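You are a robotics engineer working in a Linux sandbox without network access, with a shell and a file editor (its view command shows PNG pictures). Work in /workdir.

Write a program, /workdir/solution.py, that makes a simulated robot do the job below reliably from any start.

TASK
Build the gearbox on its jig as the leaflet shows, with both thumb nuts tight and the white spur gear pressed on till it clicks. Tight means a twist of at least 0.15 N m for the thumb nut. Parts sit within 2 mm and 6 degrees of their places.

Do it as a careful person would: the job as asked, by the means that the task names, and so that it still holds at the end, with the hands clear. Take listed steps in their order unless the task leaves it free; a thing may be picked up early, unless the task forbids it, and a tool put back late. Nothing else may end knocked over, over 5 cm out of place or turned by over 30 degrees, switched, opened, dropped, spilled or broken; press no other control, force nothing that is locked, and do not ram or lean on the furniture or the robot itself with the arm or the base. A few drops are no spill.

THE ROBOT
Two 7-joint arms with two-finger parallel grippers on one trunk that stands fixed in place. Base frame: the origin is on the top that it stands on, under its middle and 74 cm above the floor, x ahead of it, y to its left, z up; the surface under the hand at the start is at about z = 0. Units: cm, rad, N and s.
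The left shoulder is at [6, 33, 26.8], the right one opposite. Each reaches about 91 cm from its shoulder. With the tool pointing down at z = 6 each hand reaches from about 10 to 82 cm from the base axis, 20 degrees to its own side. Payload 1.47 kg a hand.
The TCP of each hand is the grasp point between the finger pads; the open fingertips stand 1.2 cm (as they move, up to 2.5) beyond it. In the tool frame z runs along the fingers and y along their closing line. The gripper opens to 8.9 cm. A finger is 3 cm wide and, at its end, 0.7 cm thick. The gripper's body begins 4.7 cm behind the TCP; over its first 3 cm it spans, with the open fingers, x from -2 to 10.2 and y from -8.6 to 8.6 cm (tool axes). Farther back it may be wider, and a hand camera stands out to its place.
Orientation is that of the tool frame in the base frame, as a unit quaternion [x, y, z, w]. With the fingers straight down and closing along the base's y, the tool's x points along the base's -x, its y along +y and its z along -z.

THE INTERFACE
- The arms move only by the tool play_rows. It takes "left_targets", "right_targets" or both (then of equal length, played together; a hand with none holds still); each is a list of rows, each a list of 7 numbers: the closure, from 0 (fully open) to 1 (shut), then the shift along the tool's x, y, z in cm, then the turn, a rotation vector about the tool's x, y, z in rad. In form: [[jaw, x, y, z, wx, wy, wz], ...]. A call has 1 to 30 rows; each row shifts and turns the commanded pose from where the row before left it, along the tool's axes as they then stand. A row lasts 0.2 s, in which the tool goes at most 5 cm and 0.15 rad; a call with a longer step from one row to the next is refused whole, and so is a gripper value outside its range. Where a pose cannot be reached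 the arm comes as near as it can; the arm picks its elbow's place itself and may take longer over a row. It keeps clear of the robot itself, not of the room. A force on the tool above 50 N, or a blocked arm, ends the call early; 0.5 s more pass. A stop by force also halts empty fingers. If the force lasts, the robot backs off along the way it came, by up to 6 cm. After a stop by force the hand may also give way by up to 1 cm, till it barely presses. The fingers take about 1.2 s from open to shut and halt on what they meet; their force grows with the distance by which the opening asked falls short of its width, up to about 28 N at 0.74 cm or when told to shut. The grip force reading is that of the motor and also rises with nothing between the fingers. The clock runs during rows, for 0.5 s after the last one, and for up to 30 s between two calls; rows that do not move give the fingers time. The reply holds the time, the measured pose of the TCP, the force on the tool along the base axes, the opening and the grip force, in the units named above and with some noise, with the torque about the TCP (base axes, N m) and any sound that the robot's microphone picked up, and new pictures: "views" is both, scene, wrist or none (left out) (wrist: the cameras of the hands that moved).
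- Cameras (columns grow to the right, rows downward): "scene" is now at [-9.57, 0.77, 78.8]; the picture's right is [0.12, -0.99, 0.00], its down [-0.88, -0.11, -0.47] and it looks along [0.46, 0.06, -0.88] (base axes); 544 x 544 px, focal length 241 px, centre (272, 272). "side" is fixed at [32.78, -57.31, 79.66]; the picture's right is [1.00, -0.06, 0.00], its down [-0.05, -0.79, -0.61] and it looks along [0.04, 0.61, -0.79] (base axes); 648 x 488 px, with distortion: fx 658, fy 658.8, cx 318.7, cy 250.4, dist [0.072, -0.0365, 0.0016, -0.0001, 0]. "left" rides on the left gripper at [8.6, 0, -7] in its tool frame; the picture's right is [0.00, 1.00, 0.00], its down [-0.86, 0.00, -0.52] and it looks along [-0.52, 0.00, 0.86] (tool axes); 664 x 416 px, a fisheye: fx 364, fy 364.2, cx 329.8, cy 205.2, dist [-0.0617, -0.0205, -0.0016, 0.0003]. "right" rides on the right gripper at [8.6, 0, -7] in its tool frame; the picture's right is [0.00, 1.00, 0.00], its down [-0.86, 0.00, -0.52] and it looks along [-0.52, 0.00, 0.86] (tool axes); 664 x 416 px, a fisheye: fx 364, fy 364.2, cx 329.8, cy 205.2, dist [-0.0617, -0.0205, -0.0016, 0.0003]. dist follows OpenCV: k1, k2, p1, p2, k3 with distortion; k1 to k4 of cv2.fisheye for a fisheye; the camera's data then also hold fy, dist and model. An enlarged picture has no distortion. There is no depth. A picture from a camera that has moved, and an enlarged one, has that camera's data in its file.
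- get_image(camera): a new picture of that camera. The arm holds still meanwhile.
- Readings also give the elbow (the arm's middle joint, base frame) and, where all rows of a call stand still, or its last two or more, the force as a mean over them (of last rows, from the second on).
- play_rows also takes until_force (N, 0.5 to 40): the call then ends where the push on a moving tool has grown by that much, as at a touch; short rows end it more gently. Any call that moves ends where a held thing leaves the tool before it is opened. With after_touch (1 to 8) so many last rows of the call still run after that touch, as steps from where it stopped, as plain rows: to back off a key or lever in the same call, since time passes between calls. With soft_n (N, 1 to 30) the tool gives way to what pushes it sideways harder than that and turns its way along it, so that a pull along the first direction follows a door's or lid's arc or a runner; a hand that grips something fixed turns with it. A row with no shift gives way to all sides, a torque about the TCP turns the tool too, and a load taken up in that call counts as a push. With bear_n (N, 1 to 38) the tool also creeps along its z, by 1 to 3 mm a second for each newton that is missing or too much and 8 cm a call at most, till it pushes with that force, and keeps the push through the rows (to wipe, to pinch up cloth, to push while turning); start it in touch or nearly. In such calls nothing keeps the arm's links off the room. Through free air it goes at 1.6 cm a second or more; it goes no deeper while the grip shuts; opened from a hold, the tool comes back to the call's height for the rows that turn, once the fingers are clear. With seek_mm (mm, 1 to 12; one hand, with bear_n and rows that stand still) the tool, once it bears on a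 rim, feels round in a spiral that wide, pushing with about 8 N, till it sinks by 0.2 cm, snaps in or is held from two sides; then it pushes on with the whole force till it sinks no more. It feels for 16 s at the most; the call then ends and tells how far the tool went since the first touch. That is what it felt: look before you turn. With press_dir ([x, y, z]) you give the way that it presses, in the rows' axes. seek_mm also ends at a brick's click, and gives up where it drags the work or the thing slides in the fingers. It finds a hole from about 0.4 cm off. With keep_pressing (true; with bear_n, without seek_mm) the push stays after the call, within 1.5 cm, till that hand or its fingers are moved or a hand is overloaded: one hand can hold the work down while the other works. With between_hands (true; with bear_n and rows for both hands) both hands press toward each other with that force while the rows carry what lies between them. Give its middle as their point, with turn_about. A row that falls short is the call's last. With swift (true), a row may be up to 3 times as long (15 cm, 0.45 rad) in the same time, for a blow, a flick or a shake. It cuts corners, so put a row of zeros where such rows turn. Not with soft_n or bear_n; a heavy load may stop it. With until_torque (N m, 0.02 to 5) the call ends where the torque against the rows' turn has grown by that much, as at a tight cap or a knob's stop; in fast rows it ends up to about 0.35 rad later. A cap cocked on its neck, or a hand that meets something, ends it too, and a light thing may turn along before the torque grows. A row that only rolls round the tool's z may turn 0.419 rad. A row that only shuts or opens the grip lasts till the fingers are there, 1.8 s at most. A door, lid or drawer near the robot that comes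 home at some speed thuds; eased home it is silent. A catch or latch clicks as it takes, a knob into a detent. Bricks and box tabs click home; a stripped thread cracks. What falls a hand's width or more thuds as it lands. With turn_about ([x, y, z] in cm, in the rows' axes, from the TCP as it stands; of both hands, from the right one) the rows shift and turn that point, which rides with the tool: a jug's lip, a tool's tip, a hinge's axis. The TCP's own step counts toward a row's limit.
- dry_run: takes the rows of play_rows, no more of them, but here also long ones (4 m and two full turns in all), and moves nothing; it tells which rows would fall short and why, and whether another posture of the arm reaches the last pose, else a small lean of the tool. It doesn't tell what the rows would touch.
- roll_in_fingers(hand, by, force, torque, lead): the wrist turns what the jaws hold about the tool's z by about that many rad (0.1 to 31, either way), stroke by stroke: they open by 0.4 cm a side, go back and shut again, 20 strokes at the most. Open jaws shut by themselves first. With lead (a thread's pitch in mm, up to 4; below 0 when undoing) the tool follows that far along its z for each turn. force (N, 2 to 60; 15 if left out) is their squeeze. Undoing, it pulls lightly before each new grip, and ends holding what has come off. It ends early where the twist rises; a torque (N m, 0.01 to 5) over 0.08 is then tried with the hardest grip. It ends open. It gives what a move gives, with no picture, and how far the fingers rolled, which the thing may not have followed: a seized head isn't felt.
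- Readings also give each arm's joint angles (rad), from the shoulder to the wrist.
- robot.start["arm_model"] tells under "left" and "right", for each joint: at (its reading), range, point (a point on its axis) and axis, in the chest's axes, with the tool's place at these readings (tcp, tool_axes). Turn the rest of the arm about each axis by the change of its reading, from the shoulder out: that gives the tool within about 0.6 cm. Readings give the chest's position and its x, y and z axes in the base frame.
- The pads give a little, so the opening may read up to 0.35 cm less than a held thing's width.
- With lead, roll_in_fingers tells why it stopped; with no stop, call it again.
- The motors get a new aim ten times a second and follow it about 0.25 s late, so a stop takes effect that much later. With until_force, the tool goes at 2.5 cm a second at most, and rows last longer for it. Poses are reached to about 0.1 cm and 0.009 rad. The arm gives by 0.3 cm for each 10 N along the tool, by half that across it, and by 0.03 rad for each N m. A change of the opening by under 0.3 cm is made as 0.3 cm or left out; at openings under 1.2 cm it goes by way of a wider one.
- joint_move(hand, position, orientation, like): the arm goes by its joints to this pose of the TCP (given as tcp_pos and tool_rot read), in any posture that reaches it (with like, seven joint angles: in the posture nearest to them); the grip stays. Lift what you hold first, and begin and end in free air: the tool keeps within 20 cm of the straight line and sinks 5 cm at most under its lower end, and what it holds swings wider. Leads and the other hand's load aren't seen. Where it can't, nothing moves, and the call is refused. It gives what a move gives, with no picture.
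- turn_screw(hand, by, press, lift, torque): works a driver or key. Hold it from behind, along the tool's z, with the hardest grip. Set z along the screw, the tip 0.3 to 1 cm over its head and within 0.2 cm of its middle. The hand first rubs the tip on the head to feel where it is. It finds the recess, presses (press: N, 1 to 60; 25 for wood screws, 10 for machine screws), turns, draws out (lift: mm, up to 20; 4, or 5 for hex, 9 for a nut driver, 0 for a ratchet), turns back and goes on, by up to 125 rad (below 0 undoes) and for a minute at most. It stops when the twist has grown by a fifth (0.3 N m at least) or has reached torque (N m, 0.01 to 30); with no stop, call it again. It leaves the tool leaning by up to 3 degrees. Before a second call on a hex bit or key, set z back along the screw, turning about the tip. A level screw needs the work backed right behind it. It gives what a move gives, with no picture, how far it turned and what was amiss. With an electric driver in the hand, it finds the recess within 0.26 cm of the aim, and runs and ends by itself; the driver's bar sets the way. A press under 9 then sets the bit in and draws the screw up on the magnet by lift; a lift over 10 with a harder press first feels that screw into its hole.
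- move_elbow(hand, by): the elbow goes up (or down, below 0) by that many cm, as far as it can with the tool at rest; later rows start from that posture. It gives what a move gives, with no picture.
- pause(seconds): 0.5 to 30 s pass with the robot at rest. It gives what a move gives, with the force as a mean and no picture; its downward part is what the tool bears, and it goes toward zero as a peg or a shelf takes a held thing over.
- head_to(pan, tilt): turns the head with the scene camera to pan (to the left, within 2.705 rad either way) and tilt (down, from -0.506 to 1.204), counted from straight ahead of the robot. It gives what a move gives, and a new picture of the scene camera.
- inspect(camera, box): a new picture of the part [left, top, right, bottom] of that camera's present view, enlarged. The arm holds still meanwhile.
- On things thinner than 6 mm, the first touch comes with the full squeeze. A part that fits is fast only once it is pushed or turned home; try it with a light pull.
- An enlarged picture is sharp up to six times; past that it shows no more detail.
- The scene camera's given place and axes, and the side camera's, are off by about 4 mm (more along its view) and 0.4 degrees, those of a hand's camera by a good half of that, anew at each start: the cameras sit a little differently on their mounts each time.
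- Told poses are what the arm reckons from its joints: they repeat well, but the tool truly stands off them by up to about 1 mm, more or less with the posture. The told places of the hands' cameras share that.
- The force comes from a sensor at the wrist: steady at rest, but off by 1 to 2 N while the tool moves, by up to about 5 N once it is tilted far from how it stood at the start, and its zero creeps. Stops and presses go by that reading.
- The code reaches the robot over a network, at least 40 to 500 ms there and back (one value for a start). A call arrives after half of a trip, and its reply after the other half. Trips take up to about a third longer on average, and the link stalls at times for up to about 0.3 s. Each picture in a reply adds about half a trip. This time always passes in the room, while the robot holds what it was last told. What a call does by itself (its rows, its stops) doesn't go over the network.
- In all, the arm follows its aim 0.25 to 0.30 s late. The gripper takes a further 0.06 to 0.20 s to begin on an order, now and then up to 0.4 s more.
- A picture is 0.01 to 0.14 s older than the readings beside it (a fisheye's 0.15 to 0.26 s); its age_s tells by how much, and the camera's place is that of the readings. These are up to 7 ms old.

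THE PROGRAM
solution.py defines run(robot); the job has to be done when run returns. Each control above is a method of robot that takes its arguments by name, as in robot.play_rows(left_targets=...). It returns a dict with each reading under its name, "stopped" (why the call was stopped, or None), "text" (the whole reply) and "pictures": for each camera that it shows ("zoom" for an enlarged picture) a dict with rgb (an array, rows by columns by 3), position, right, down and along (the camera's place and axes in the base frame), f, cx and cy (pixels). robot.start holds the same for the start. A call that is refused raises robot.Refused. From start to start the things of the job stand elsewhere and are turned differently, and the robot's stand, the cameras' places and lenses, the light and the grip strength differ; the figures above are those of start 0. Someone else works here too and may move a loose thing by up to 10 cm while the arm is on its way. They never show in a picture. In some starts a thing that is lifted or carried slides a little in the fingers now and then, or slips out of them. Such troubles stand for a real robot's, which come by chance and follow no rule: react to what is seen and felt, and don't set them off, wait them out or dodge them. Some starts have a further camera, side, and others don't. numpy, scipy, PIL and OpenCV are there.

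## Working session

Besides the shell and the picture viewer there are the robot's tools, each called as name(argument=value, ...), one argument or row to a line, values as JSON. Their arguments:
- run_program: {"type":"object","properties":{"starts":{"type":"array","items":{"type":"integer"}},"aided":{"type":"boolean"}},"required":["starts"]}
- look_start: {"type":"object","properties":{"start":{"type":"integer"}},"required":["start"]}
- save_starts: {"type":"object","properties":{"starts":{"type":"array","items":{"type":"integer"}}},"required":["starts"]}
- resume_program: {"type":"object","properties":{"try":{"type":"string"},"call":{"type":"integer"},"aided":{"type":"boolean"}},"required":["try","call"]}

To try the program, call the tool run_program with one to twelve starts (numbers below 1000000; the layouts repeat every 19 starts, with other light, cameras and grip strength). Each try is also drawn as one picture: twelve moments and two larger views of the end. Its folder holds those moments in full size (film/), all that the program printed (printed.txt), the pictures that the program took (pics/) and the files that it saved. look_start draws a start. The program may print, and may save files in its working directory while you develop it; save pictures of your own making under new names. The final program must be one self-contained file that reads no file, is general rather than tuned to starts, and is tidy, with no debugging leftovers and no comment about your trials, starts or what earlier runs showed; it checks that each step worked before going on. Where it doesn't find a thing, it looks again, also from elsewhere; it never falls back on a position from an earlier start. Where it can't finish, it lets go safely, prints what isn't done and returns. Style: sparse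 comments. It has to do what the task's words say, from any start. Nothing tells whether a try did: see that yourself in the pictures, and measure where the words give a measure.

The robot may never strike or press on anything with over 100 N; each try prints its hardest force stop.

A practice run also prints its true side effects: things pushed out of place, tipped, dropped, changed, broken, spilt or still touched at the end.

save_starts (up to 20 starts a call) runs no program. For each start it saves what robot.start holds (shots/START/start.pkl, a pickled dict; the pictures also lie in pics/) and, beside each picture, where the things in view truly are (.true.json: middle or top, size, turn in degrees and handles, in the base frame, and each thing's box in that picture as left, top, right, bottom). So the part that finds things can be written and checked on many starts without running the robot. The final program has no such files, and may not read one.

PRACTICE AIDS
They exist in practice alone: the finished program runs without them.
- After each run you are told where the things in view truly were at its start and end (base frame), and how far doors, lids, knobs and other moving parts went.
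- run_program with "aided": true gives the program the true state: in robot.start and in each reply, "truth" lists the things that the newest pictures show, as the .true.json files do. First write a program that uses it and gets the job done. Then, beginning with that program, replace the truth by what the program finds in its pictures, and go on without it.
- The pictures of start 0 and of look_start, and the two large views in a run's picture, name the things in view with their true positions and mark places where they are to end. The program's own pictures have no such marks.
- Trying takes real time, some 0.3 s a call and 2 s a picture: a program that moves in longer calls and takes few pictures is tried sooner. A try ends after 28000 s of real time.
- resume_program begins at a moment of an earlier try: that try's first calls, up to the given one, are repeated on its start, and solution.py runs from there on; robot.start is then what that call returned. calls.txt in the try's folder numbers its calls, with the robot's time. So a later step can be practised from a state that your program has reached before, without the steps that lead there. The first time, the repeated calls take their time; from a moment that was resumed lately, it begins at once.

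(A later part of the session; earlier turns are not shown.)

```bash
cd /workdir; cat src/h_plan.py; sed -n 1,260p src/i_job.py
```

```text
# ---------------------------------------------------------------- planning grasps

# Where a part can be held: radius, height on its axis, and how far the fingertips reach past that point.
# It goes into the gearbox by the first hold; the second serves to turn it upright.
HOLDS = {BEARING: [(1.1, 0.5, 0.32)], NUT: [(0.98, 0.75, 0.45)], PLATE: [(2.2, 0.55, 0.3)],
         OUTPUT: [(0.4, 3.6, 0.5), (2.69, 1.2, 0.5)], IDLER: [(0.4, 3.6, 0.5), (2.69, 2.2, 0.5)],
         INPUT: [(0.4, 4.1, 0.8), (1.19, 2.2, 0.5)], SPUR: [(0.85, 1.15, 0.4), (2.36, 0.3, 0.25)]}
# How far above its seat a part first meets the gearbox, and how far above it the fingers can let go.
ENTRY = {BEARING: 0.5, OUTPUT: 0.6, IDLER: 0.9, INPUT: 0.9, PLATE: 2.3, NUT: 1.2, SPUR: 1.1}
LET_GO = {BEARING: 0.4, OUTPUT: 0, IDLER: 0, INPUT: 0, PLATE: 0, NUT: 0.6, SPUR: 0.1}
OVER_GEARBOX = 9.4


def spare(balls, p, R, solids):
    """The room round some balls in the tool frame, for one tool pose or an array of them."""
    return (distance(balls[:, :3] @ R.swapaxes(-1, -2) + p[..., None, :], solids) - balls[:, 3]).min(-1)


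def above(arm, hand, p, R, least=0.0):
    """The first place straight above a pose at which the hand counts as being in free air."""
    wide = hand + np.outer(np.maximum(1.0, 0.3 * hand[:, 3]) + 0.15, [0, 0, 0, 1])
    up = max(least, TRAVEL_HEIGHT + 0.2 - ((hand[:, :3] @ R.T + p)[:, 2] - hand[:, 3]).min()) + np.arange(0, 16.0)
    free = spare(wide, p + up[:, None] * Z, R, arm.world.solids()) > 0
    return p + up[free.argmax()] * Z


def spins(kind):
    return rot(np.arange(0, 2 * PI, PI / 12 if kind.round else PI)[:, None] * Z)


def grip_pose(kind, hold, along, pitch, shift, reach):
    """Where the tool is when it holds a part, in the part's axes."""
    radius, height, _ = HOLDS[kind][hold]
    tool = facing(np.array(0.0 if kind.round else PI / 2)) @ rot(pitch * Y)
    return np.array([0, along, height]) + tool @ [shift, 0, reach - fingertip(2 * radius)], tool


def seatings(held, hold, seat, solids, slack=0.0):
    """Tool poses that put a held part on its seat with the hand clear, as (cost, p, R)."""
    kind, width = held.kind, 2 * HOLDS[held.kind][hold][0]
    if hold or tilt_of(-held.axis) > (0.14 if kind is SPUR else 0.9):
        return []
    R = seat.R @ spins(kind) @ held.R.T
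    p = seat.p - R @ held.p
    balls = np.r_[hand_balls(width), hand_balls(width + 0.9)]
    room = spare(balls, p + (LET_GO[kind] + slack) * Z, R, solids)
    sideways = spare(balls, p + (LET_GO[kind] + 0.7) * Z, R, solids)
    return [(0.8 * max(0.5 - s, 0), *pose) for r, s, *pose in zip(room, sideways, p, R) if r > -0.04]


def in_the_way(bench, seat):
    """Loose parts that keep a part or the hand from a seat."""
    held = Thing(seat.kind, np.zeros(3)).relative(*grip_pose(seat.kind, 0, 0, 0, 0, HOLDS[seat.kind][0][2]))
    return bench.over(seat.shifted(-0.5 * Z), 0.3) + [t for t in bench.parts() if not seatings(held, 0, seat, grown(t.solids(), 0.4))]


def plan_seating(arm, held, hold, seat, start=None, but=None, slack=0.0):
    hand = np.r_[hand_balls(2 * HOLDS[held.kind][hold][0]), held.balls()]
    options = [(cost, above(arm, hand, p, R, OVER_GEARBOX - seat.p[2]), R, [(p, R)])
               for cost, p, R in seatings(held, hold, seat, arm.world.clutter(seat.p, 16, but, 0.4), slack)]
    return arm.choose(options, hand, start)


def settings(held, hold):
    """Attitudes in which a held part can be set down on the bench, as (cost, tool axes, tool place over the spot)."""
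    kind, balls = held.kind, hand_balls(2 * HOLDS[held.kind][hold][0] + 0.4)
    upright = held.R.T if kind not in (BEARING, NUT) or held.axis[2] < 0 else rot(PI * X) @ held.R.T
    for lean in np.arange(0, 2.7, 0.13):
        for sign in (1, -1):
            R = rot(sign * lean * upright[:, 1]) @ upright
            p = kind.depth(R @ held.R) * Z - R @ held.middle
            if R[2, 2] < -0.35 and spare(balls, p, R, BENCH) > 0.1:
                return lean, p, R
    return None


def grips(kind):
    """Ways to take a part, as (cost, hold, place along it, pitch, shift along the tool's x, reach, opening)."""
    for hold, (radius, _, reach) in enumerate(HOLDS[kind]):
        for along in (0,) if kind.round else (0, -1.8, 1.8, -3.6, 3.6):
            for pitch in np.array([0, 0.2, 0.4, 0.6, 0.8, 1.05, 1.3, 1.6, 1.9] if kind.round else [0, 0.2, 0.4]):
                for sign in (1, -1) if pitch else (1,):
                    for shift in (0, -0.8, 0.8) if kind.round else (0,):
                        for less in (0, 0.25) if reach > 0.35 else (0,):
                            for gap in (1.4, 0.7):
                                cost = (2 * hold + 0.1 * abs(along) + 1.2 * pitch + 0.45 * abs(shift) + 1.6 * less
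                                        + 0.5 * (1.4 - gap))
                                yield cost, hold, along, sign * pitch, shift, reach - less, 2 * radius + gap


class Grasp:
    """The hand comes in along its fingers from `near`. After a long way in, it also leaves that way."""

    def __init__(self, hold, opening, direct, p, R, back=2.5):
        self.hold, self.opening, self.direct, self.p, self.R, self.back = hold, opening, direct, p, R, back
        self.near = p - back * R[:, 2]
        self.exit = self.near + Z if back > 2.5 else p + 3 * Z

    def moved(self, p, R):
        return Grasp(self.hold, self.opening, self.direct, p, R, self.back)

    def room(self, kind, solids):
        way = np.r_[np.linspace(self.p, self.near, int(self.back + 0.5)), np.linspace(self.p + Z, self.exit, 3),
                    [self.near + 2 * Z, self.near + 5 * Z, self.exit + 3 * Z]]
        return spare(grasp_balls(kind, self.hold, self.opening), way, self.R, solids).min()


def grasp_balls(kind, hold, opening):
    return np.r_[hand_balls(opening), hand_balls(2 * HOLDS[kind][hold][0] + 0.2)]


def plan_grasp(arm, thing, seat, failed=(), seen_from=None):
    """The best grasp of a part that is to go on its seat, or without a seat to be set down, as (cost, posture, grasp)."""
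    kind, bench = thing.kind, arm.world
    clutter = bench.clutter(thing.middle, kind.size + 16, thing)
    at_seat = seat and bench.clutter(seat.p, 16, thing, 0.4)
    best, upright = (np.inf, None, None), thing.R @ spins(kind)
    for cost, hold, along, pitch, shift, reach, opening in sorted(grips(kind)):
        if cost + 0.3 > best[0]:
            break
        tcp, tool = grip_pose(kind, hold, along, pitch, shift, reach)
        R, p, radius = upright @ tool, thing.p + upright @ tcp, HOLDS[kind][hold][0]
        balls, wider = grasp_balls(kind, hold, opening), kind.solids[kind.solids[:, 3] > radius + 0.01]
        usable = (R[:, 2, 2] < -0.35) & (spare(balls, p, R, clutter) > 0.04)
        if (not usable.any() or spare(balls, tcp, tool, kind.solids) < -0.02
                or spare(hand_balls(2 * radius), tcp, tool, wider) < 0.1):
            continue
        held = Thing(kind, np.zeros(3)).relative(tcp, tool)
        direct = seat is not None and bool(seatings(held, hold, seat, at_seat))
        if not direct:
            setting = settings(held, hold)
            if setting is None or setting[0] > max(tilt_of(thing.axis) - 0.4, 0.3):
                continue
            cost += 2.5 * (seat is not None) + 2 * setting[0]
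        options, hand = [], hand_balls(opening)
        for k in np.nonzero(usable)[0] if cost + 0.3 < best[0] else ():
            extra = 0.7 * tilt_of(-R[k][:, 2]) ** 2 + 2 * abs(R[k][2, 1]) ** 2
            extra += sum(2 * np.exp(-norm(rotvec(f.R.T @ R[k])) ** 2 / 0.3) for f in failed if norm(f.p - p[k]) < 3)
            ways = (Grasp(hold, opening, direct, p[k], R[k], back) for back in (2.5, 6) if cost + extra < best[0])
            grasp = next((g for g in ways if g.room(kind, clutter) > 0.04), None)
            if grasp is not None:
                extra += 2.5 * max(0.7 - grasp.moved(p[k] + 0.6 * Z, R[k]).room(kind, clutter), 0) + 0.1 * (grasp.back - 2.5)
                high = above(arm, hand, grasp.near, R[k])
                if seen_from is not None:
                    extra += max(0, 0.45 - norm(unit(high + R[k] @ CAMERA_PLACE - thing.middle) - unit(seen_from - thing.middle)))
                if cost + extra < best[0]:
                    options.append((cost + extra, high, R[k], [(grasp.near, R[k]), (p[k], R[k])], grasp))
        total, q, option = arm.choose(options, hand)
        if total < best[0]:
            best = total, q, option[4]
    return best


def plan_drag(arm, thing, length=4.5):
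    """How the tips of the shut fingers can draw a part toward more room, as (cost, posture, option)."""
    clutter, hand, balls = arm.world.clutter(thing.middle, 24, thing), hand_balls(0), thing.balls()
    beside, tips = clutter[clutter[:, 2] > -10], hand[hand[:, 2] > fingertip(0) - 0.5]
    top = np.r_[thing.middle[:2], (balls[:, 2] + balls[:, 3]).max()]
    leans = (rot(np.array([0.4, 0.7, 0.9, 1.0, 1.1])[:, None] * Y)[:, None] @ spins(NUT)).reshape(-1, 3, 3)
    options = []
    for a in np.arange(48) * PI / 24:
        pull = length * heading(a)
        room = distance(thing.middle + pull, beside)
        if room < distance(thing.middle, beside) + 1 or spare(balls, np.linspace(0.3 * pull, pull, 4), np.eye(3), beside).min() < 0:
            continue
        for R in facing(a + PI) @ leans:
            corner = min(tips[:, :3] @ R.T - tips[:, 3:] * Z, key=lambda c: c[2])
            p = top - 0.15 * heading(a) - corner
            if spare(hand, p, R, clutter) > 0.2:
                clear = spare(hand, p + np.linspace(0, 1.3, 6)[:, None] * pull + np.array([0, 0.6])[:, None, None] * Z, R, clutter).min()
                high = above(arm, hand, p + pull, R)
                if min(clear, spare(hand, np.linspace(p + pull, high, 6), R, clutter).min()) > 0.2:
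                    options.append((max(6 - room, 0) + 5 * max(0.8 - clear, 0) + 1 + R[2, 2], high, R, [(p + pull, R), (p, R)]))
    return arm.choose(options, hand)


# ---------------------------------------------------------------- the job

STEPS = ([(BEARING, y, 2.4) for y in POCKETS]
         + [(OUTPUT, POCKETS[0], 2.5), (IDLER, POCKETS[1], 2.5), (INPUT, POCKETS[2], 2.5), (PLATE, 0.0, 5.4)]
         + [(BEARING, y, 5.8) for y in POCKETS] + [(NUT, y, 6.3) for y in POSTS] + [(SPUR, POCKETS[2], 6.6)])
NUT_TORQUE, NUT_LEAD = 0.2, 1.0
# The score from which a part counts as seen on its seat, and from how high up it can still be brought home.
SEATED = {BEARING: 0.45, OUTPUT: 0.4, IDLER: 0.4, INPUT: 0.4, PLATE: 0.45, NUT: 0.4, SPUR: 0.4}
NEARLY_HOME = {BEARING: 0.55, OUTPUT: 0.25, IDLER: 0.25, INPUT: 0.25, PLATE: 0.25, NUT: 1.1, SPUR: 1.0}


def describe(step):
    kind, y, z = step
    place = dict(zip(POCKETS + POSTS, ('output', 'idler', 'input', 'right', 'left')))[y]
    return '%s %s bearing' % ('lower' if z < 4 else 'upper', place) if kind is BEARING else (place + ' ') * (kind is NUT) + kind.name


def likely_depth(seen, taken, height, ray):
    """A shift along the line of sight: a held part tends to stay where it was taken, or else to slide down."""
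    slid = seen.p + height * seen.axis - taken.p - height * taken.axis
    plain = norm(np.cross(slid, ray))
    trust = (np.array([0.04, 0.04, 0.06]) + plain * np.array([0.5, 0.5, 2])) ** -2
    return -ray * (trust @ (slid * ray)) / (trust @ ray ** 2 + (0.3 if seen.kind is INPUT else 0.12) ** -2)


def grounded(thing, ray):
    """Slides a part along the line of sight toward the bench or the board that it seems to rest on."""
    for level in (0, BOARD_SHOULDERS) if thing.kind is BEARING and abs(thing.axis[2]) > 0.999 else (0,):
        sunk = level + thing.kind.depth(thing.R) - thing.middle[2]
        if sunk > -0.3 and (sunk < 0.3 or not level):
            return thing.shifted(max(0.6 * sunk, sunk - 0.12) * ray / ray[2])
    return thing


class Job:
    def __init__(self, robot):
        self.robot, self.bench = robot, Bench()
        self.arms = [Arm(robot, side, self.bench) for side in ('left', 'right')]
        self.arms[0].other, self.arms[1].other = self.arms[::-1]
        self.arm = self.last_view = self.begun = None
        self.scene_error = np.zeros(3)
        self.failed, self.awkward, self.mends = [], [], 0

    # ---- getting to know the bench

    def stow(self):
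        """Lifts both arms out of the way without their going any farther out than they are."""
        middles, radii = (np.concatenate(v) for v in zip(*(a.kin.body(q, a.hand()) for a in self.arms for q in (a.q, a.parked))))
        ends = (middles + radii[:, None]).max(0) + 1.4
        self.bench.room = [wall(ends * Y, -Y), wall(ends * X, -X), block([80, 0, 0], [55, 200, min(a.p[2] for a in self.arms) - 3.5])]
        for arm in sorted(self.arms, key=lambda a: -abs(a.p[1])):
            arm.park()
            arm.stowed = True

    def scene(self, box=None):
        reply = self.robot.get_image(camera='scene') if box is None else self.robot.inspect(camera='scene', box=box)
        view = View(next(iter(reply['pictures'].values())))
        view.eye += self.scene_error
        middles, radii = (np.concatenate(v) for v in zip(*(a.balls() for a in self.arms)))
        view.blockers = middles, radii - 0.5
        return view

    def find_jig(self):
        for pan in (None, 0.0, 0.6, -0.6):
            if pan is not None:
                self.robot.head_to(pan=pan, tilt=1.1)
            wide = self.scene()
            found = scout(JIG, overhead([wide], [0, -70], [75, 70], 4), MAST)
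            if found and found[0].score > 0.62:
                jig = found[0].shifted(found[0].p[2] / (found[0].middle - wide.eye)[2] * (wide.eye - found[0].middle))
                self.bench.set_out(jig)
                self.find_leaflets(wide)
                return
        raise Trouble('the jig was not found')

    def find_leaflets(self, wide):
        """The gearbox's leaflet stands behind the jig, and that of the next job to its right."""
        self.bench.leaflets = []
        for y in (0, -64):
            start = Thing(LEAFLET, self.bench.jig.p * [1, 1, 0] + [22, y, 0])
            leaflet = climb(start, [wide], [3, 7, 0, 0, 0, 0.08], [2.5, 2.5, 2, 1.5, 1.2, 1, 0.8, 0.6, 0.5, 0.5], tries=400)
            self.bench.leaflets += [leaflet.shifted(-X)] if leaflet.score > 0.4 else [start.shifted([-5, s, 0]) for s in (-10, 10)]

    def use(self, arm):
        """Makes an arm the working one. The first time, it learns its camera's place by turning it over the jig."""
        arm.other.park()
        self.arm = arm
        if arm.jig is not None:
            return arm
        jig, bench = self.bench.jig, self.bench
        arm.grip(FULL_OPENING)
        options = [(0.3 * k, jig.p + (12 + 4 * k) * Z + 3 * k * unit((jig.p - arm.kin.shoulder) * [1, 1, 0]), facing(a), ())
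                   for k in range(3) for a in np.arange(8) * PI / 4]
        q = arm.choose(options, arm.hand())[1]
        if q is None:
            raise Trouble('the %s arm cannot get over the jig' % arm.side)
        views = []
        for roll in np.array([-2.3, -0.77, 0.77, 2.3]) * (1 if arm.q[6] < 0 else -1):
            turned = np.r_[q[:6], roll]
            if arm.clearance(turned[None], arm.hand(), bench.solids())[0] > 0:
                arm.travel(turned)
                views.append(arm.look(jig.p + 2.9 * Z, 9.5))
        ways = [refine(jig.shifted(0, a * Z), views, NOTHING, [0.5, 0.5, 0, 0, 0, 0.03]) for a in (0, PI)]
        jig = settle(max(ways, key=lambda t: t.score), views, [1, 1, 0, 0.003, 0.003, 0.1],
                     reaches=(0.4, 0.25, 0.15, 0.1, 0.07, 0.05, 0.04, 0.04), calibrate=arm)
        if jig.score < 0.25:
            raise Trouble('the %s camera does not make out the jig' % arm.side)
        arm.jig = jig
        if arm.other.jig is None:
            bench.jig = jig
        return arm

    def survey(self, any_way_up=True):
        """Looks the whole work area over with the head camera, in enlarged pieces."""
        bench = self.bench
        for arm in self.arms:
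            arm.park()
        wide = self.scene()
        self.find_leaflets(wide)
        low, high = bench.spots.min(0), bench.spots.max(0)
        size, views = (high - low) / 3, [wide]
        for i, j in np.ndindex(3, 3):
            corners = low + size * (np.array([[0, 0, 0], [0, 1, 0], [1, 0, 0], [1, 1, 0]]) + [i, j, 0])
            uv = wide.project(corners)
            box = np.r_[np.clip(uv.min(0) - 3, 0, wide.size - 40), np.clip(uv.max(0) + 3, 40, wide.size)]
            views.append(self.scene([int(b) for b in box]))
        seen = refine(bench.jig, [overhead(views, bench.jig.p - 16, bench.jig.p + 16, 16)], NOTHING, [0.5, 0.5, 0, 0, 0, 0])
        if not bench.built:
            self.scene_error += bench.jig.p - seen.p
            for view in views:
                view.eye += bench.jig.p - seen.p
        bench.unseen[:] = True
        bench.absorb(overhead(views, low, high, 16), any_way_up)

    def by_nearness(self, point):
        return sorted(self.arms, key=lambda a: abs(norm((a.kin.shoulder - point)[:2]) - 40) + 12 * (a is not self.arm))

    def visit(self, point, reach, arms=None, unlike=()):
        """Brings a hand camera to where it sees a place. False if neither can get there."""
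        for arm in arms or self.by_nearness(point):
            if arm.vantage(point, reach, unlike)[1] is not None:
                self.use(arm).travel(arm.vantage(point, reach, unlike)[1])
                return True
        return False

    def glance(self, point, any_way_up=True):
        if self.visit(point, 29):
            self.bench.absorb(overhead([self.arm.look(point, 15)], point - 17, point + 17, 16), any_way_up)

    def sweep(self, kinds, any_way_up=True, where=None):
        """Looks with the hand cameras where the head camera did not see, as long as one of the kinds is missing."""
        bench = self.bench
        where = (bench.spots[:, 0] > 3) & (norm(bench.spots - bench.jig.p) < 38) if where is None else where
        while (bench.unseen & where).any() and set(kinds) & set(bench.missing()):
            spots = bench.spots[bench.unseen & where]
            likely = np.exp(-norm(spots - bench.jig.p) / 15)
            point = spots[((norm(spots[:, None] - spots) < 9) @ likely).argmax()]
            self.glance(point, any_way_up)
            bench.unseen &= norm(bench.spots - point) > 4.5

    def find(self, kind):
        """A lead to a loose part, looked for ever more thoroughly."""
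        bench = self.bench

        def uncover():
            for spur in bench.leads[SPUR][:kind is not SPUR]:
                self.set_aside(spur)
                self.survey()

        def everywhere():
            bench.unseen[:] = True
            self.sweep([kind], where=True)

        for search in (None, self.survey, lambda: self.sweep([kind]), uncover, everywhere):
            if search:
                search()
            leads = [t for t in bench.leads[kind] if t.score > SURELY[kind]]
            if leads:
                return max(leads, key=lambda t: min(t.score, SURELY[kind] + 0.25) - 0.002 * norm(t.p - bench.jig.p))
            if search == self.survey and kind not in (NUT, BEARING):
                for lead in bench.leads[kind][:2]:
                    thing = self.examine(lead)
                    if thing:
                        return thing
        for lead in bench.leads[kind][:6]:
            thing = self.examine(lead)
            if thing:
                return thing
        raise Trouble('no loose %s was found' % kind.name)

    def examine(self, lead, arms=None, tries=2):
        """The part as a hand camera finds it near a lead, or None."""
        bench, kind = self.bench, lead.kind
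        eyes = []
        while len(eyes) < tries and self.visit(lead.middle, 19 if kind.round else 23, arms, eyes):
            view = self.arm.look(lead.middle, kind.size + 2.3)
            eyes.append(view.eye)
            thing = locate(lead, view, 2.2, (0, bench.support(lead.middle, 3)), bench.cover())
            if thing.score > CLOSE[kind] and bench.plausible(thing):
                bench.forget(lead)
                self.last_view = view
                return bench.remember(grounded(thing.levelled(), thing.middle - view.eye))
            if thing.score < CLOSE[kind] - 0.15:
                break
        bench.forget(lead)
        if lead.score < SURELY[kind] + 0.1:
            bench.mistaken.append(lead)
        return None

    def make_sure(self, thing):
        """Examines the doubtful leads next to a thing, so that only real parts count as being in the way."""
        for _ in range(5):
            doubtful = [t for t in self.bench.loose() if t is not thing and t.kind in CLOSE and t.score <= SURELY[t.kind]
                        and distance(thing.middle, t.solids()) < thing.kind.size + 3]
            if doubtful:
                self.examine(doubtful[0], tries=1)

    # ---- taking parts

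    def seat(self, arm, step):
        kind, y, z = step
        jig = arm.jig or self.bench.jig
        return Thing(kind, jig.p + jig.R @ [0, y, z], jig.R)

    def best_grasp(self, thing, step, seen_from=None):
        """The arm to take a part with, its posture above it and the grasp."""
        best = np.inf, None, None, None
        for arm in self.by_nearness(thing.middle):
            extra = 0.4 * (arm is not self.arm) + 0.2 * (arm.jig is None)
            if extra + 0.8 < best[0]:
                seat = step and self.seat(arm, step)
                cost, q, grasp = plan_grasp(arm, thing, seat, self.failed, seen_from)
                if q is not None and grasp.direct:
                    cost += 0.5 * min(plan_seating(arm, thing.relative(grasp.p, grasp.R), 0, seat, q, thing)[0], 8)
                if cost + extra < best[0]:
                    best = cost + extra, arm, q, grasp
        return best[1:]

    def take(self, lead, step):
        """Picks up the part at a lead and lifts it into free air."""
        bench, kind = self.bench, lead.kind
        self.make_sure(lead)
        thing = self.examine(lead, [a for a in self.best_grasp(lead, step)[:1] if a])
        if thing is None:
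            self.glance(lead.middle)
            raise Trouble('the %s is not where it was' % kind.name)
        for other in bench.over(thing, -0.1) if step else ():
            if other.middle[2] > thing.middle[2]:
                self.set_aside(other)
                return self.take(thing, step)
        views = [self.last_view]
        for _ in range(3):
            arm, q, grasp = self.best_grasp(thing, step, views[0].eye if len(views) == 1 else None)
            if arm is None:
                for other in sorted(bench.parts(thing), key=lambda t: norm(t.middle - thing.middle))[:step is not None]:
                    if distance(thing.middle, other.solids()) < kind.size + 3:
                        self.set_aside(other)
                        return self.take(thing, step)
```

```bash
cd /workdir; sed -n 260,600p src/i_job.py
```

```text
                        return self.take(thing, step)
                thing.score = SURELY[kind] + 0.01
                if any(norm(place - thing.middle) < 1.5 for place in self.awkward):
                    self.drag(thing)
                self.awkward.append(thing.middle)
                raise Trouble('the %s could not be grasped where it lay' % kind.name)
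            self.use(arm).grip(grasp.opening)
            arm.travel(q)
            views.append(arm.look(thing.middle, kind.size + 1.5))
            seen = thing
            if hidden(thing.balls()[:, :3], views[-1].eye, solids_of(bench.built)).mean() < 0.5:
                seen = sharpen(thing, [views[0], views[-1]], bench.cover()).levelled()
                if seen.score < CLOSE[kind] - 0.14:
                    raise Trouble('the %s is no longer there' % kind.name)
                seen = grounded(seen, seen.middle - views[-1].eye)
            swing = rot(np.cross(thing.axis, seen.axis)) if kind.round else seen.R @ thing.R.T
            grasp = grasp.moved(seen.middle + swing @ (grasp.p - thing.middle), swing @ grasp.R)
            bench.forget(thing)
            thing = bench.remember(seen)
            if norm(rotvec(swing)) < 0.25 and grasp.room(kind, bench.clutter(thing.middle, kind.size + 14, thing)) > -0.05:
                return self.close_on(arm, thing, grasp)
        raise Trouble('no steady view of the %s' % kind.name)

    def close_on(self, arm, thing, grasp):
        kind, high, high_R = thing.kind, arm.aim.copy(), arm.aim_R.copy()
        radius, height, _ = HOLDS[kind][grasp.hold]
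        rows = arm.rows_to([(grasp.near, 0.5), (grasp.p - 2.4 * grasp.R[:, 2], 0.5), (grasp.p, 0.15)], grasp.R)
        arm.play(rows, until_force=4.5)
        if norm(arm.p - grasp.p) < (0.15 if arm.reply['stopped'] else 0.35):
            arm.grip(0)
            if abs(arm.opening - 2 * radius + 0.1) < 0.3:
                arm.held = arm.taken = centred(thing.relative(arm.p, arm.R), height)
                arm.hold = grasp.hold
                self.bench.forget(thing)
                out = thing.axis if tilt_of(thing.axis) < 0.8 and kind is INPUT else Z
                if not arm.play(arm.rows_to([(arm.aim + out, 0.2), (grasp.exit + out - Z, 0.5)], arm.aim_R), until_force=12)['stopped']:
                    arm.rise()
                    return arm
                arm.line(grasp.p, step=0.3, until_force=5)
                arm.held = None
            arm.grip(grasp.opening)
        self.failed.append(grasp)
        arm.line(grasp.near, step=1)
        arm.line(high, high_R)
        self.glance(thing.middle)
        raise Trouble('the grasp of the %s failed' % kind.name)

    def drag(self, thing):
        """Draws a part out of a tight place with the fingertips on its top."""
        for arm in self.by_nearness(thing.middle):
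            _, q, option = plan_drag(arm, thing)
            if q is not None:
                (end, R), (start, _) = option[3]
                self.use(arm).grip(0)
                arm.travel(q)
                arm.play(arm.rows_to([(end + 0.6 * Z, 0.5), (start + 0.6 * Z, 0.3), (start - 0.4 * Z, 0.1)], R), until_force=4)
                if norm(arm.p - start) < 0.5:
                    arm.push(5, arm.still(4) + arm.rows_to([(arm.aim + end - start, 0.25)], R))
                arm.line(end + 0.6 * Z, step=0.5)
                arm.rise()
                self.bench.forget(thing)
                return self.glance(thing.middle + end - start)

    def check_hold(self, arm, half=None):
        """Sees how the part sits in the fingers. Returns the picture."""
        thing = arm.held.carried(arm.p, arm.R)
        view = arm.look(thing.middle, half or thing.kind.size + 1)

        def fit(wide):
            spread = np.array([0.15 * wide, 0.02, 0.15 * wide, 0.02, 0.08 * wide, 0.02])
            return rated(settle(refine(thing, [view], NOTHING, spread, arm.R), [view], spread * 1.5, NOTHING, arm.R), view, NOTHING)

        seen = fit(1)
        if seen.score < 0.55:
            slid = fit(3)
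            seen = slid if slid.score > max(0.55, seen.score + 0.12) else seen
        if seen.score > 0.35:
            ray = frame(seen.middle - view.eye, arm.R[:, 0])
            seen = seen.shifted(likely_depth(seen, arm.taken.carried(arm.p, arm.R), HOLDS[seen.kind][arm.hold][1], ray[:, 2]))
            arm.held = settle(seen, [view], [0.1, 0.03, 0, 0.03, 0.1, 0.03], NOTHING, ray, (0.06, 0.05, 0.04)).relative(arm.p, arm.R)
        return view

    def put_down(self, arm):
        """Sets the held part on a bare place, as nearly upright as the grasp allows."""
        self.check_hold(arm)
        held, hand = arm.held, arm.hand()
        _, p, R = settings(held, arm.hold) or (0, (held.kind.depth(arm.R @ held.R) * Z - arm.R @ held.middle), arm.R)
        turns = rot(np.arange(12)[:, None] * PI / 6 * Z)
        options = []
        for n, spot in enumerate(self.bench.free_spots(arm.p)):
            clutter = self.bench.clutter(spot, 25)
            for low, axes in zip(spot + turns @ p, turns @ R):
                if spare(hand, low + 0.5 * Z, axes, clutter) > 0.3:
                    options.append((0.1 * n, above(arm, hand, low, axes), axes, [(low, axes)]))
        _, q, option = arm.choose(options, hand)
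        if q is None:
            raise Trouble('no place to put the %s down' % held.kind.name)
        arm.travel(q)
        low, R = option[3][0]
        arm.play(arm.rows_to([(low + 1.2 * Z, 0.5), (low - 0.4 * Z, 0.1)], R), until_force=3)
        self.bench.remember(held.carried(arm.p, arm.R))
        arm.release()
        arm.line(arm.aim - 2.5 * R[:, 2], step=0.7)
        arm.rise()

    def set_aside(self, lead):
        self.put_down(self.take(lead, None))

    # ---- putting parts in

    def assembly(self, arm, view):
        """Fits the gearbox as built so far to a picture, to make up for how the arm stands."""
        parts = [Thing(JIG, np.zeros(3))] + [Thing(kind, [0, y, z]) for kind, y, z in STEPS[:len(self.bench.built)]]
        edges = [np.c_[t.kind.edges[:, :3] + t.p, t.kind.edges[:, 3:]] for t in parts if t.kind in (JIG, PLATE, BEARING)]
        whole = Thing(Kind('gearbox', [t.solids() for t in parts], edges, [JIG.paint], []), arm.jig.p, arm.jig.R)
        cover = solids_of([arm.held.carried(arm.p, arm.R)] if arm.held else [])
        seen = settle(whole, [view], [0.06, 0.06, 0.02, 0, 0, 0.003], cover, reaches=(0.12, 0.08, 0.05))
        return Thing(JIG, seen.p, seen.R) if seen.score > 0.3 else arm.jig

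    def line_up(self, arm, step):
        """The tool pose that puts the held part on its seat, from a picture of both."""
        kind, y, z = step
        view = self.check_hold(arm, kind.size + (2.5 if kind.round else 0.5))
        jig = self.assembly(arm, view)
        now = arm.R @ arm.held.R
        if kind.round:
            R = frame(jig.axis, now[:, 0]) @ arm.held.R.T
        else:
            R = frame(jig.axis, jig.R[:, 0] * np.sign(now[:, 0] @ jig.R[:, 0])) @ arm.held.R.T
        return jig.p + jig.R @ [0, y, z] - R @ arm.held.p, R

    def insert(self, arm, step):
        """Brings the held part down on its seat. False if it cannot go in the way it is held."""
        kind, y, z = step
        clear = max(ENTRY[kind], (7.7 if y > 0 else 6.7) - z if kind is BEARING and z > 4 else 0)
        self.check_hold(arm)
        _, q, option = plan_seating(arm, arm.held, arm.hold, self.seat(arm, step), slack=0.14)
        if q is None:
            return False
        arm.travel(q)
        high, (p, R) = option[1], option[3][0]
        if high[2] > p[2] + clear + 1.5:
            arm.line(p + (clear + 1.2) * Z, R, step=0.5, until_force=5)
        for offset in 0.12 * np.array([[0, 0], [0, 0], [1, 0], [-1, 0], [2, 0], [-2, 0], [0, 1], [0, -1]]):
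            p, R = self.line_up(arm, step)
            p = p + frame(Z, R[:, 0])[:, :2] @ offset
            if (spare(hand_balls(arm.opening), p + (LET_GO[kind] + 0.17) * Z, R, self.bench.solids()) < 0
                    or kind is SPUR and tilt_of(-R[:, 2]) > 0.2):
                break
            if kind in (IDLER, INPUT):
                p = self.mesh(arm, p, R)
            else:
                arm.line(p + (clear + 0.6) * Z, R, step=0.4, until_force=5)
                arm.line(p - 0.15 * Z, R, step=0.1, until_force=3.5)
            enough = p[2] + LET_GO[kind] + 0.22
            if arm.p[2] > enough:
                arm.jiggle(arm.held, 0.12 if kind.round else 0.01)
            if arm.p[2] < enough:
                return True
            arm.line(p + (clear + 1.2) * Z, R, step=0.4)
        arm.line(high, step=1)
        return False

    def mesh(self, arm, p, R):
        """Sets a gear on its bearing just beside its neighbour, and slides it into mesh. Returns the seating as felt."""
        foot, turned = p + R @ arm.held.p, rot(-0.25 * Z) @ R
        ray = foot - arm.camera(p, R)[0]
        beside = foot + 0.4 * arm.jig.R[:, 1] + 0.6 * Z - turned @ arm.held.p
        arm.line(beside + 0.9 * Z, turned, step=0.4, until_force=5)
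        if arm.line(beside - 0.5 * Z, turned, step=0.08, until_force=3)['stopped'] and abs(arm.p[2] - beside[2]) < 0.45:
            p = p + 0.8 * (arm.p[2] - beside[2]) * ray / ray[2]
        arm.push(2.5, arm.rows_to([(np.r_[p[:2], arm.aim[2]], 0.04)], R) + arm.still(10))
        return p

    def hover(self, arm, step, height, opening, turn=0.0):
        """Brings the empty hand over a seat, fingers down. Returns where its tips will be at some height above that."""
        seat, hand = self.seat(arm, step).p, hand_balls(opening)
        up = (fingertip(min(opening, 2)) + height) * Z
        arm.grip(opening)
        arm.rise()
        poses = [[(seat + up, facing(a + t)) for t in (0, turn, 0, -turn)] for a in np.arange(12) * PI / 6]
        clutter = self.bench.clutter(seat, 16, margin=0.4)
        options = [(0, above(arm, hand, *then[0]), then[0][1], then) for then in poses
                   if spare(hand, seat + up + 0.2 * Z, then[0][1], clutter) > 0]
        q = arm.choose(options, hand)[1]
        if q is None:
            raise Trouble('no room for the hand')
        arm.travel(q)
        jig = self.assembly(arm, arm.look(seat, 6))
        return jig.p + jig.R @ [0, *step[1:]] + up

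    def press_bearing(self, arm, step):
        """Pushes a released bearing home with the fingertips, one each side of its bore."""
        top = self.seat(arm, step).p + (BEARING.height + fingertip(1.2)) * Z
        arm.line(arm.aim + 1.5 * Z, step=0.7)
        arm.line(top + 1.0 * Z, frame(-Z, arm.R[:, 0]), step=0.5, until_force=5)
        arm.grip(1.25)
        arm.line(top - 0.3 * Z, step=0.1, until_force=5)
        if arm.p[2] > top[2] + 0.12:
            arm.bear(14)
        return arm.p[2] < top[2] + 0.14

    def press_spur(self, arm):
        for force in (20, 28, 36):
            if any(word in arm.bear(force)['text'].partition('heard')[2] for word in ('snap', 'click')):
                return True
        return False

    def tighten(self, arm, step, height):
        """Runs a nut that stands so high above its seat down its stud, and tightens it."""
        if arm.line(self.hover(arm, step, height + 0.25, 3.0, 0.8), step=0.25, until_force=4.5)['stopped']:
            return False
        for _ in range(6):
            reply = arm.roll(25, NUT_TORQUE, NUT_LEAD)
            if reply['stopped']:
                return 'torque asked' in reply['stopped']
        return False

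    def height_on_seat(self, arm, step, heights=(0.0,)):
        """How far above its seat the camera finds a part, if it sits straight there."""
        kind, y, z = step
        view = arm.look(self.seat(arm, step).middle, kind.size + (2.5 if kind.round else 0.5))
        jig = self.assembly(arm, view)
        seat, cover = Thing(kind, jig.p + jig.R @ [0, y, z], jig.R), solids_of([jig] + self.bench.built)
        found = [refine(seat.shifted(up * Z), [view], cover, [0.05, 0.05, 0.1] + [0.04 if kind.round else 0.01] * 3) for up in heights]
        found = [rated(settle(t, [view], [0.04, 0.04, 0.3, 0.1, 0.1, 0.1], cover), view, cover) for t in found]
        seen = max(found, key=lambda t: t.score).relative(seat.p, seat.R)
        return seen.p[2] if seen.score > SEATED[kind] and norm(seen.p[:2]) < 0.25 and tilt_of(seen.axis) < 0.1 else np.inf

    def mount(self, step):
        kind, lead = step[0], None
        self.make_sure(self.seat(self.arm, step))
        for other in in_the_way(self.bench, self.seat(self.arm, step))[:2]:
            if other.kind is kind:
                lead = other
            elif other in self.bench.loose():
                self.set_aside(other)
        arm = self.take(lead or self.find(kind), step)
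        self.begun, self.mends = step, 0
        if not self.insert(arm, step):
            self.put_down(arm)
            raise Trouble('the %s had to be set down' % kind.name)
        done = kind is not SPUR or self.press_spur(arm)
        arm.release()
        if kind is BEARING:
            done = self.press_bearing(arm, step)
        if kind is NUT:
            done = self.tighten(arm, step, LET_GO[NUT])
        self.confirm(arm, step, done)

    def confirm(self, arm, step, done):
        arm.line(arm.aim + 1.5 * Z, step=0.5)
        arm.rise(12.5 - arm.aim[2] + 3 * (step[2] > 4))
        if not (done and self.height_on_seat(arm, step) < 0.25):
            raise Trouble('the %s is not in its place' % step[0].name)
        self.bench.built.append(self.seat(arm, step))

    def make_good(self, step):
        """Brings home a part that an earlier attempt left on its seat. False if none sits straight there."""
        kind, seat = step[0], self.seat(self.arm, step)
        self.mends += 1
        arms = sorted(self.arms, key=lambda a: norm(a.kin.shoulder - seat.p), reverse=self.mends == 2)
        if not self.visit(seat.middle, 19 if kind.round else 23, arms if self.mends > 1 else None):
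            return False
        arm, done = self.arm, True
        height = self.height_on_seat(arm, step, (0, 0.4, 0.8))
        if height > NEARLY_HOME[kind] or self.mends > 3:
            self.examine(Thing(kind, seat.p, seat.R, EXAMINED), tries=1)
            return False
        self.bench.leads[kind] = [t for t in self.bench.leads[kind] if norm(t.middle - seat.middle) > 1.9]
        if kind is BEARING:
            self.hover(arm, step, BEARING.height, 1.25)
            done = self.press_bearing(arm, step)
        if kind is NUT:
            done = self.tighten(arm, step, max(height, 0))
        if kind is SPUR:
            arm.line(self.hover(arm, step, 0.6, 2.3) - 0.2 * Z, step=0.15, until_force=4.5)
            self.press_spur(arm)
        self.confirm(arm, step, done)
        return True

    def recover(self, trouble):
        """Empties the working hand, brings it into free air and looks for what it has lost."""
        for arm in [self.arm] * 4 if self.arm else ():
            try:
                if isinstance(trouble, Lost):
                    arm.held = None
                arm.rise()
                if arm.held is not None:
                    self.put_down(arm)
                if isinstance(trouble, Lost):
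                    self.glance(trouble.thing.middle * [1, 1, 0])
                    if trouble.thing.kind in self.bench.missing():
                        self.survey()
                return
            except (Trouble, self.robot.Refused) as again:
                trouble = again

    def build(self):
        self.stow()
        self.find_jig()
        self.use(self.by_nearness(self.bench.jig.p)[0])
        self.survey(any_way_up=False)
        self.sweep([PLATE, BEARING], any_way_up=False)
        for step in STEPS:
            for _ in range(12):
                try:
                    if not (self.begun is step and self.make_good(step)):
                        self.mount(step)
                    break
                except (Trouble, self.robot.Refused) as trouble:
                    print('%s: %s' % (describe(step), trouble))
                    self.recover(trouble)
            else:
                raise Trouble('gave up on the ' + describe(step))


def run(robot):
    job = Job(robot)
    try:
        job.build()
    except (Trouble, robot.Refused) as trouble:
        print('Stopped: %s. Not done: %s.' % (trouble, ', '.join(describe(s) for s in STEPS[len(job.bench.built):])))
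        job.recover(trouble)
    try:
        for arm in job.arms:
            arm.park()
    except (Trouble, robot.Refused) as trouble:
        print('The arms stay where they are: %s.' % trouble)
```

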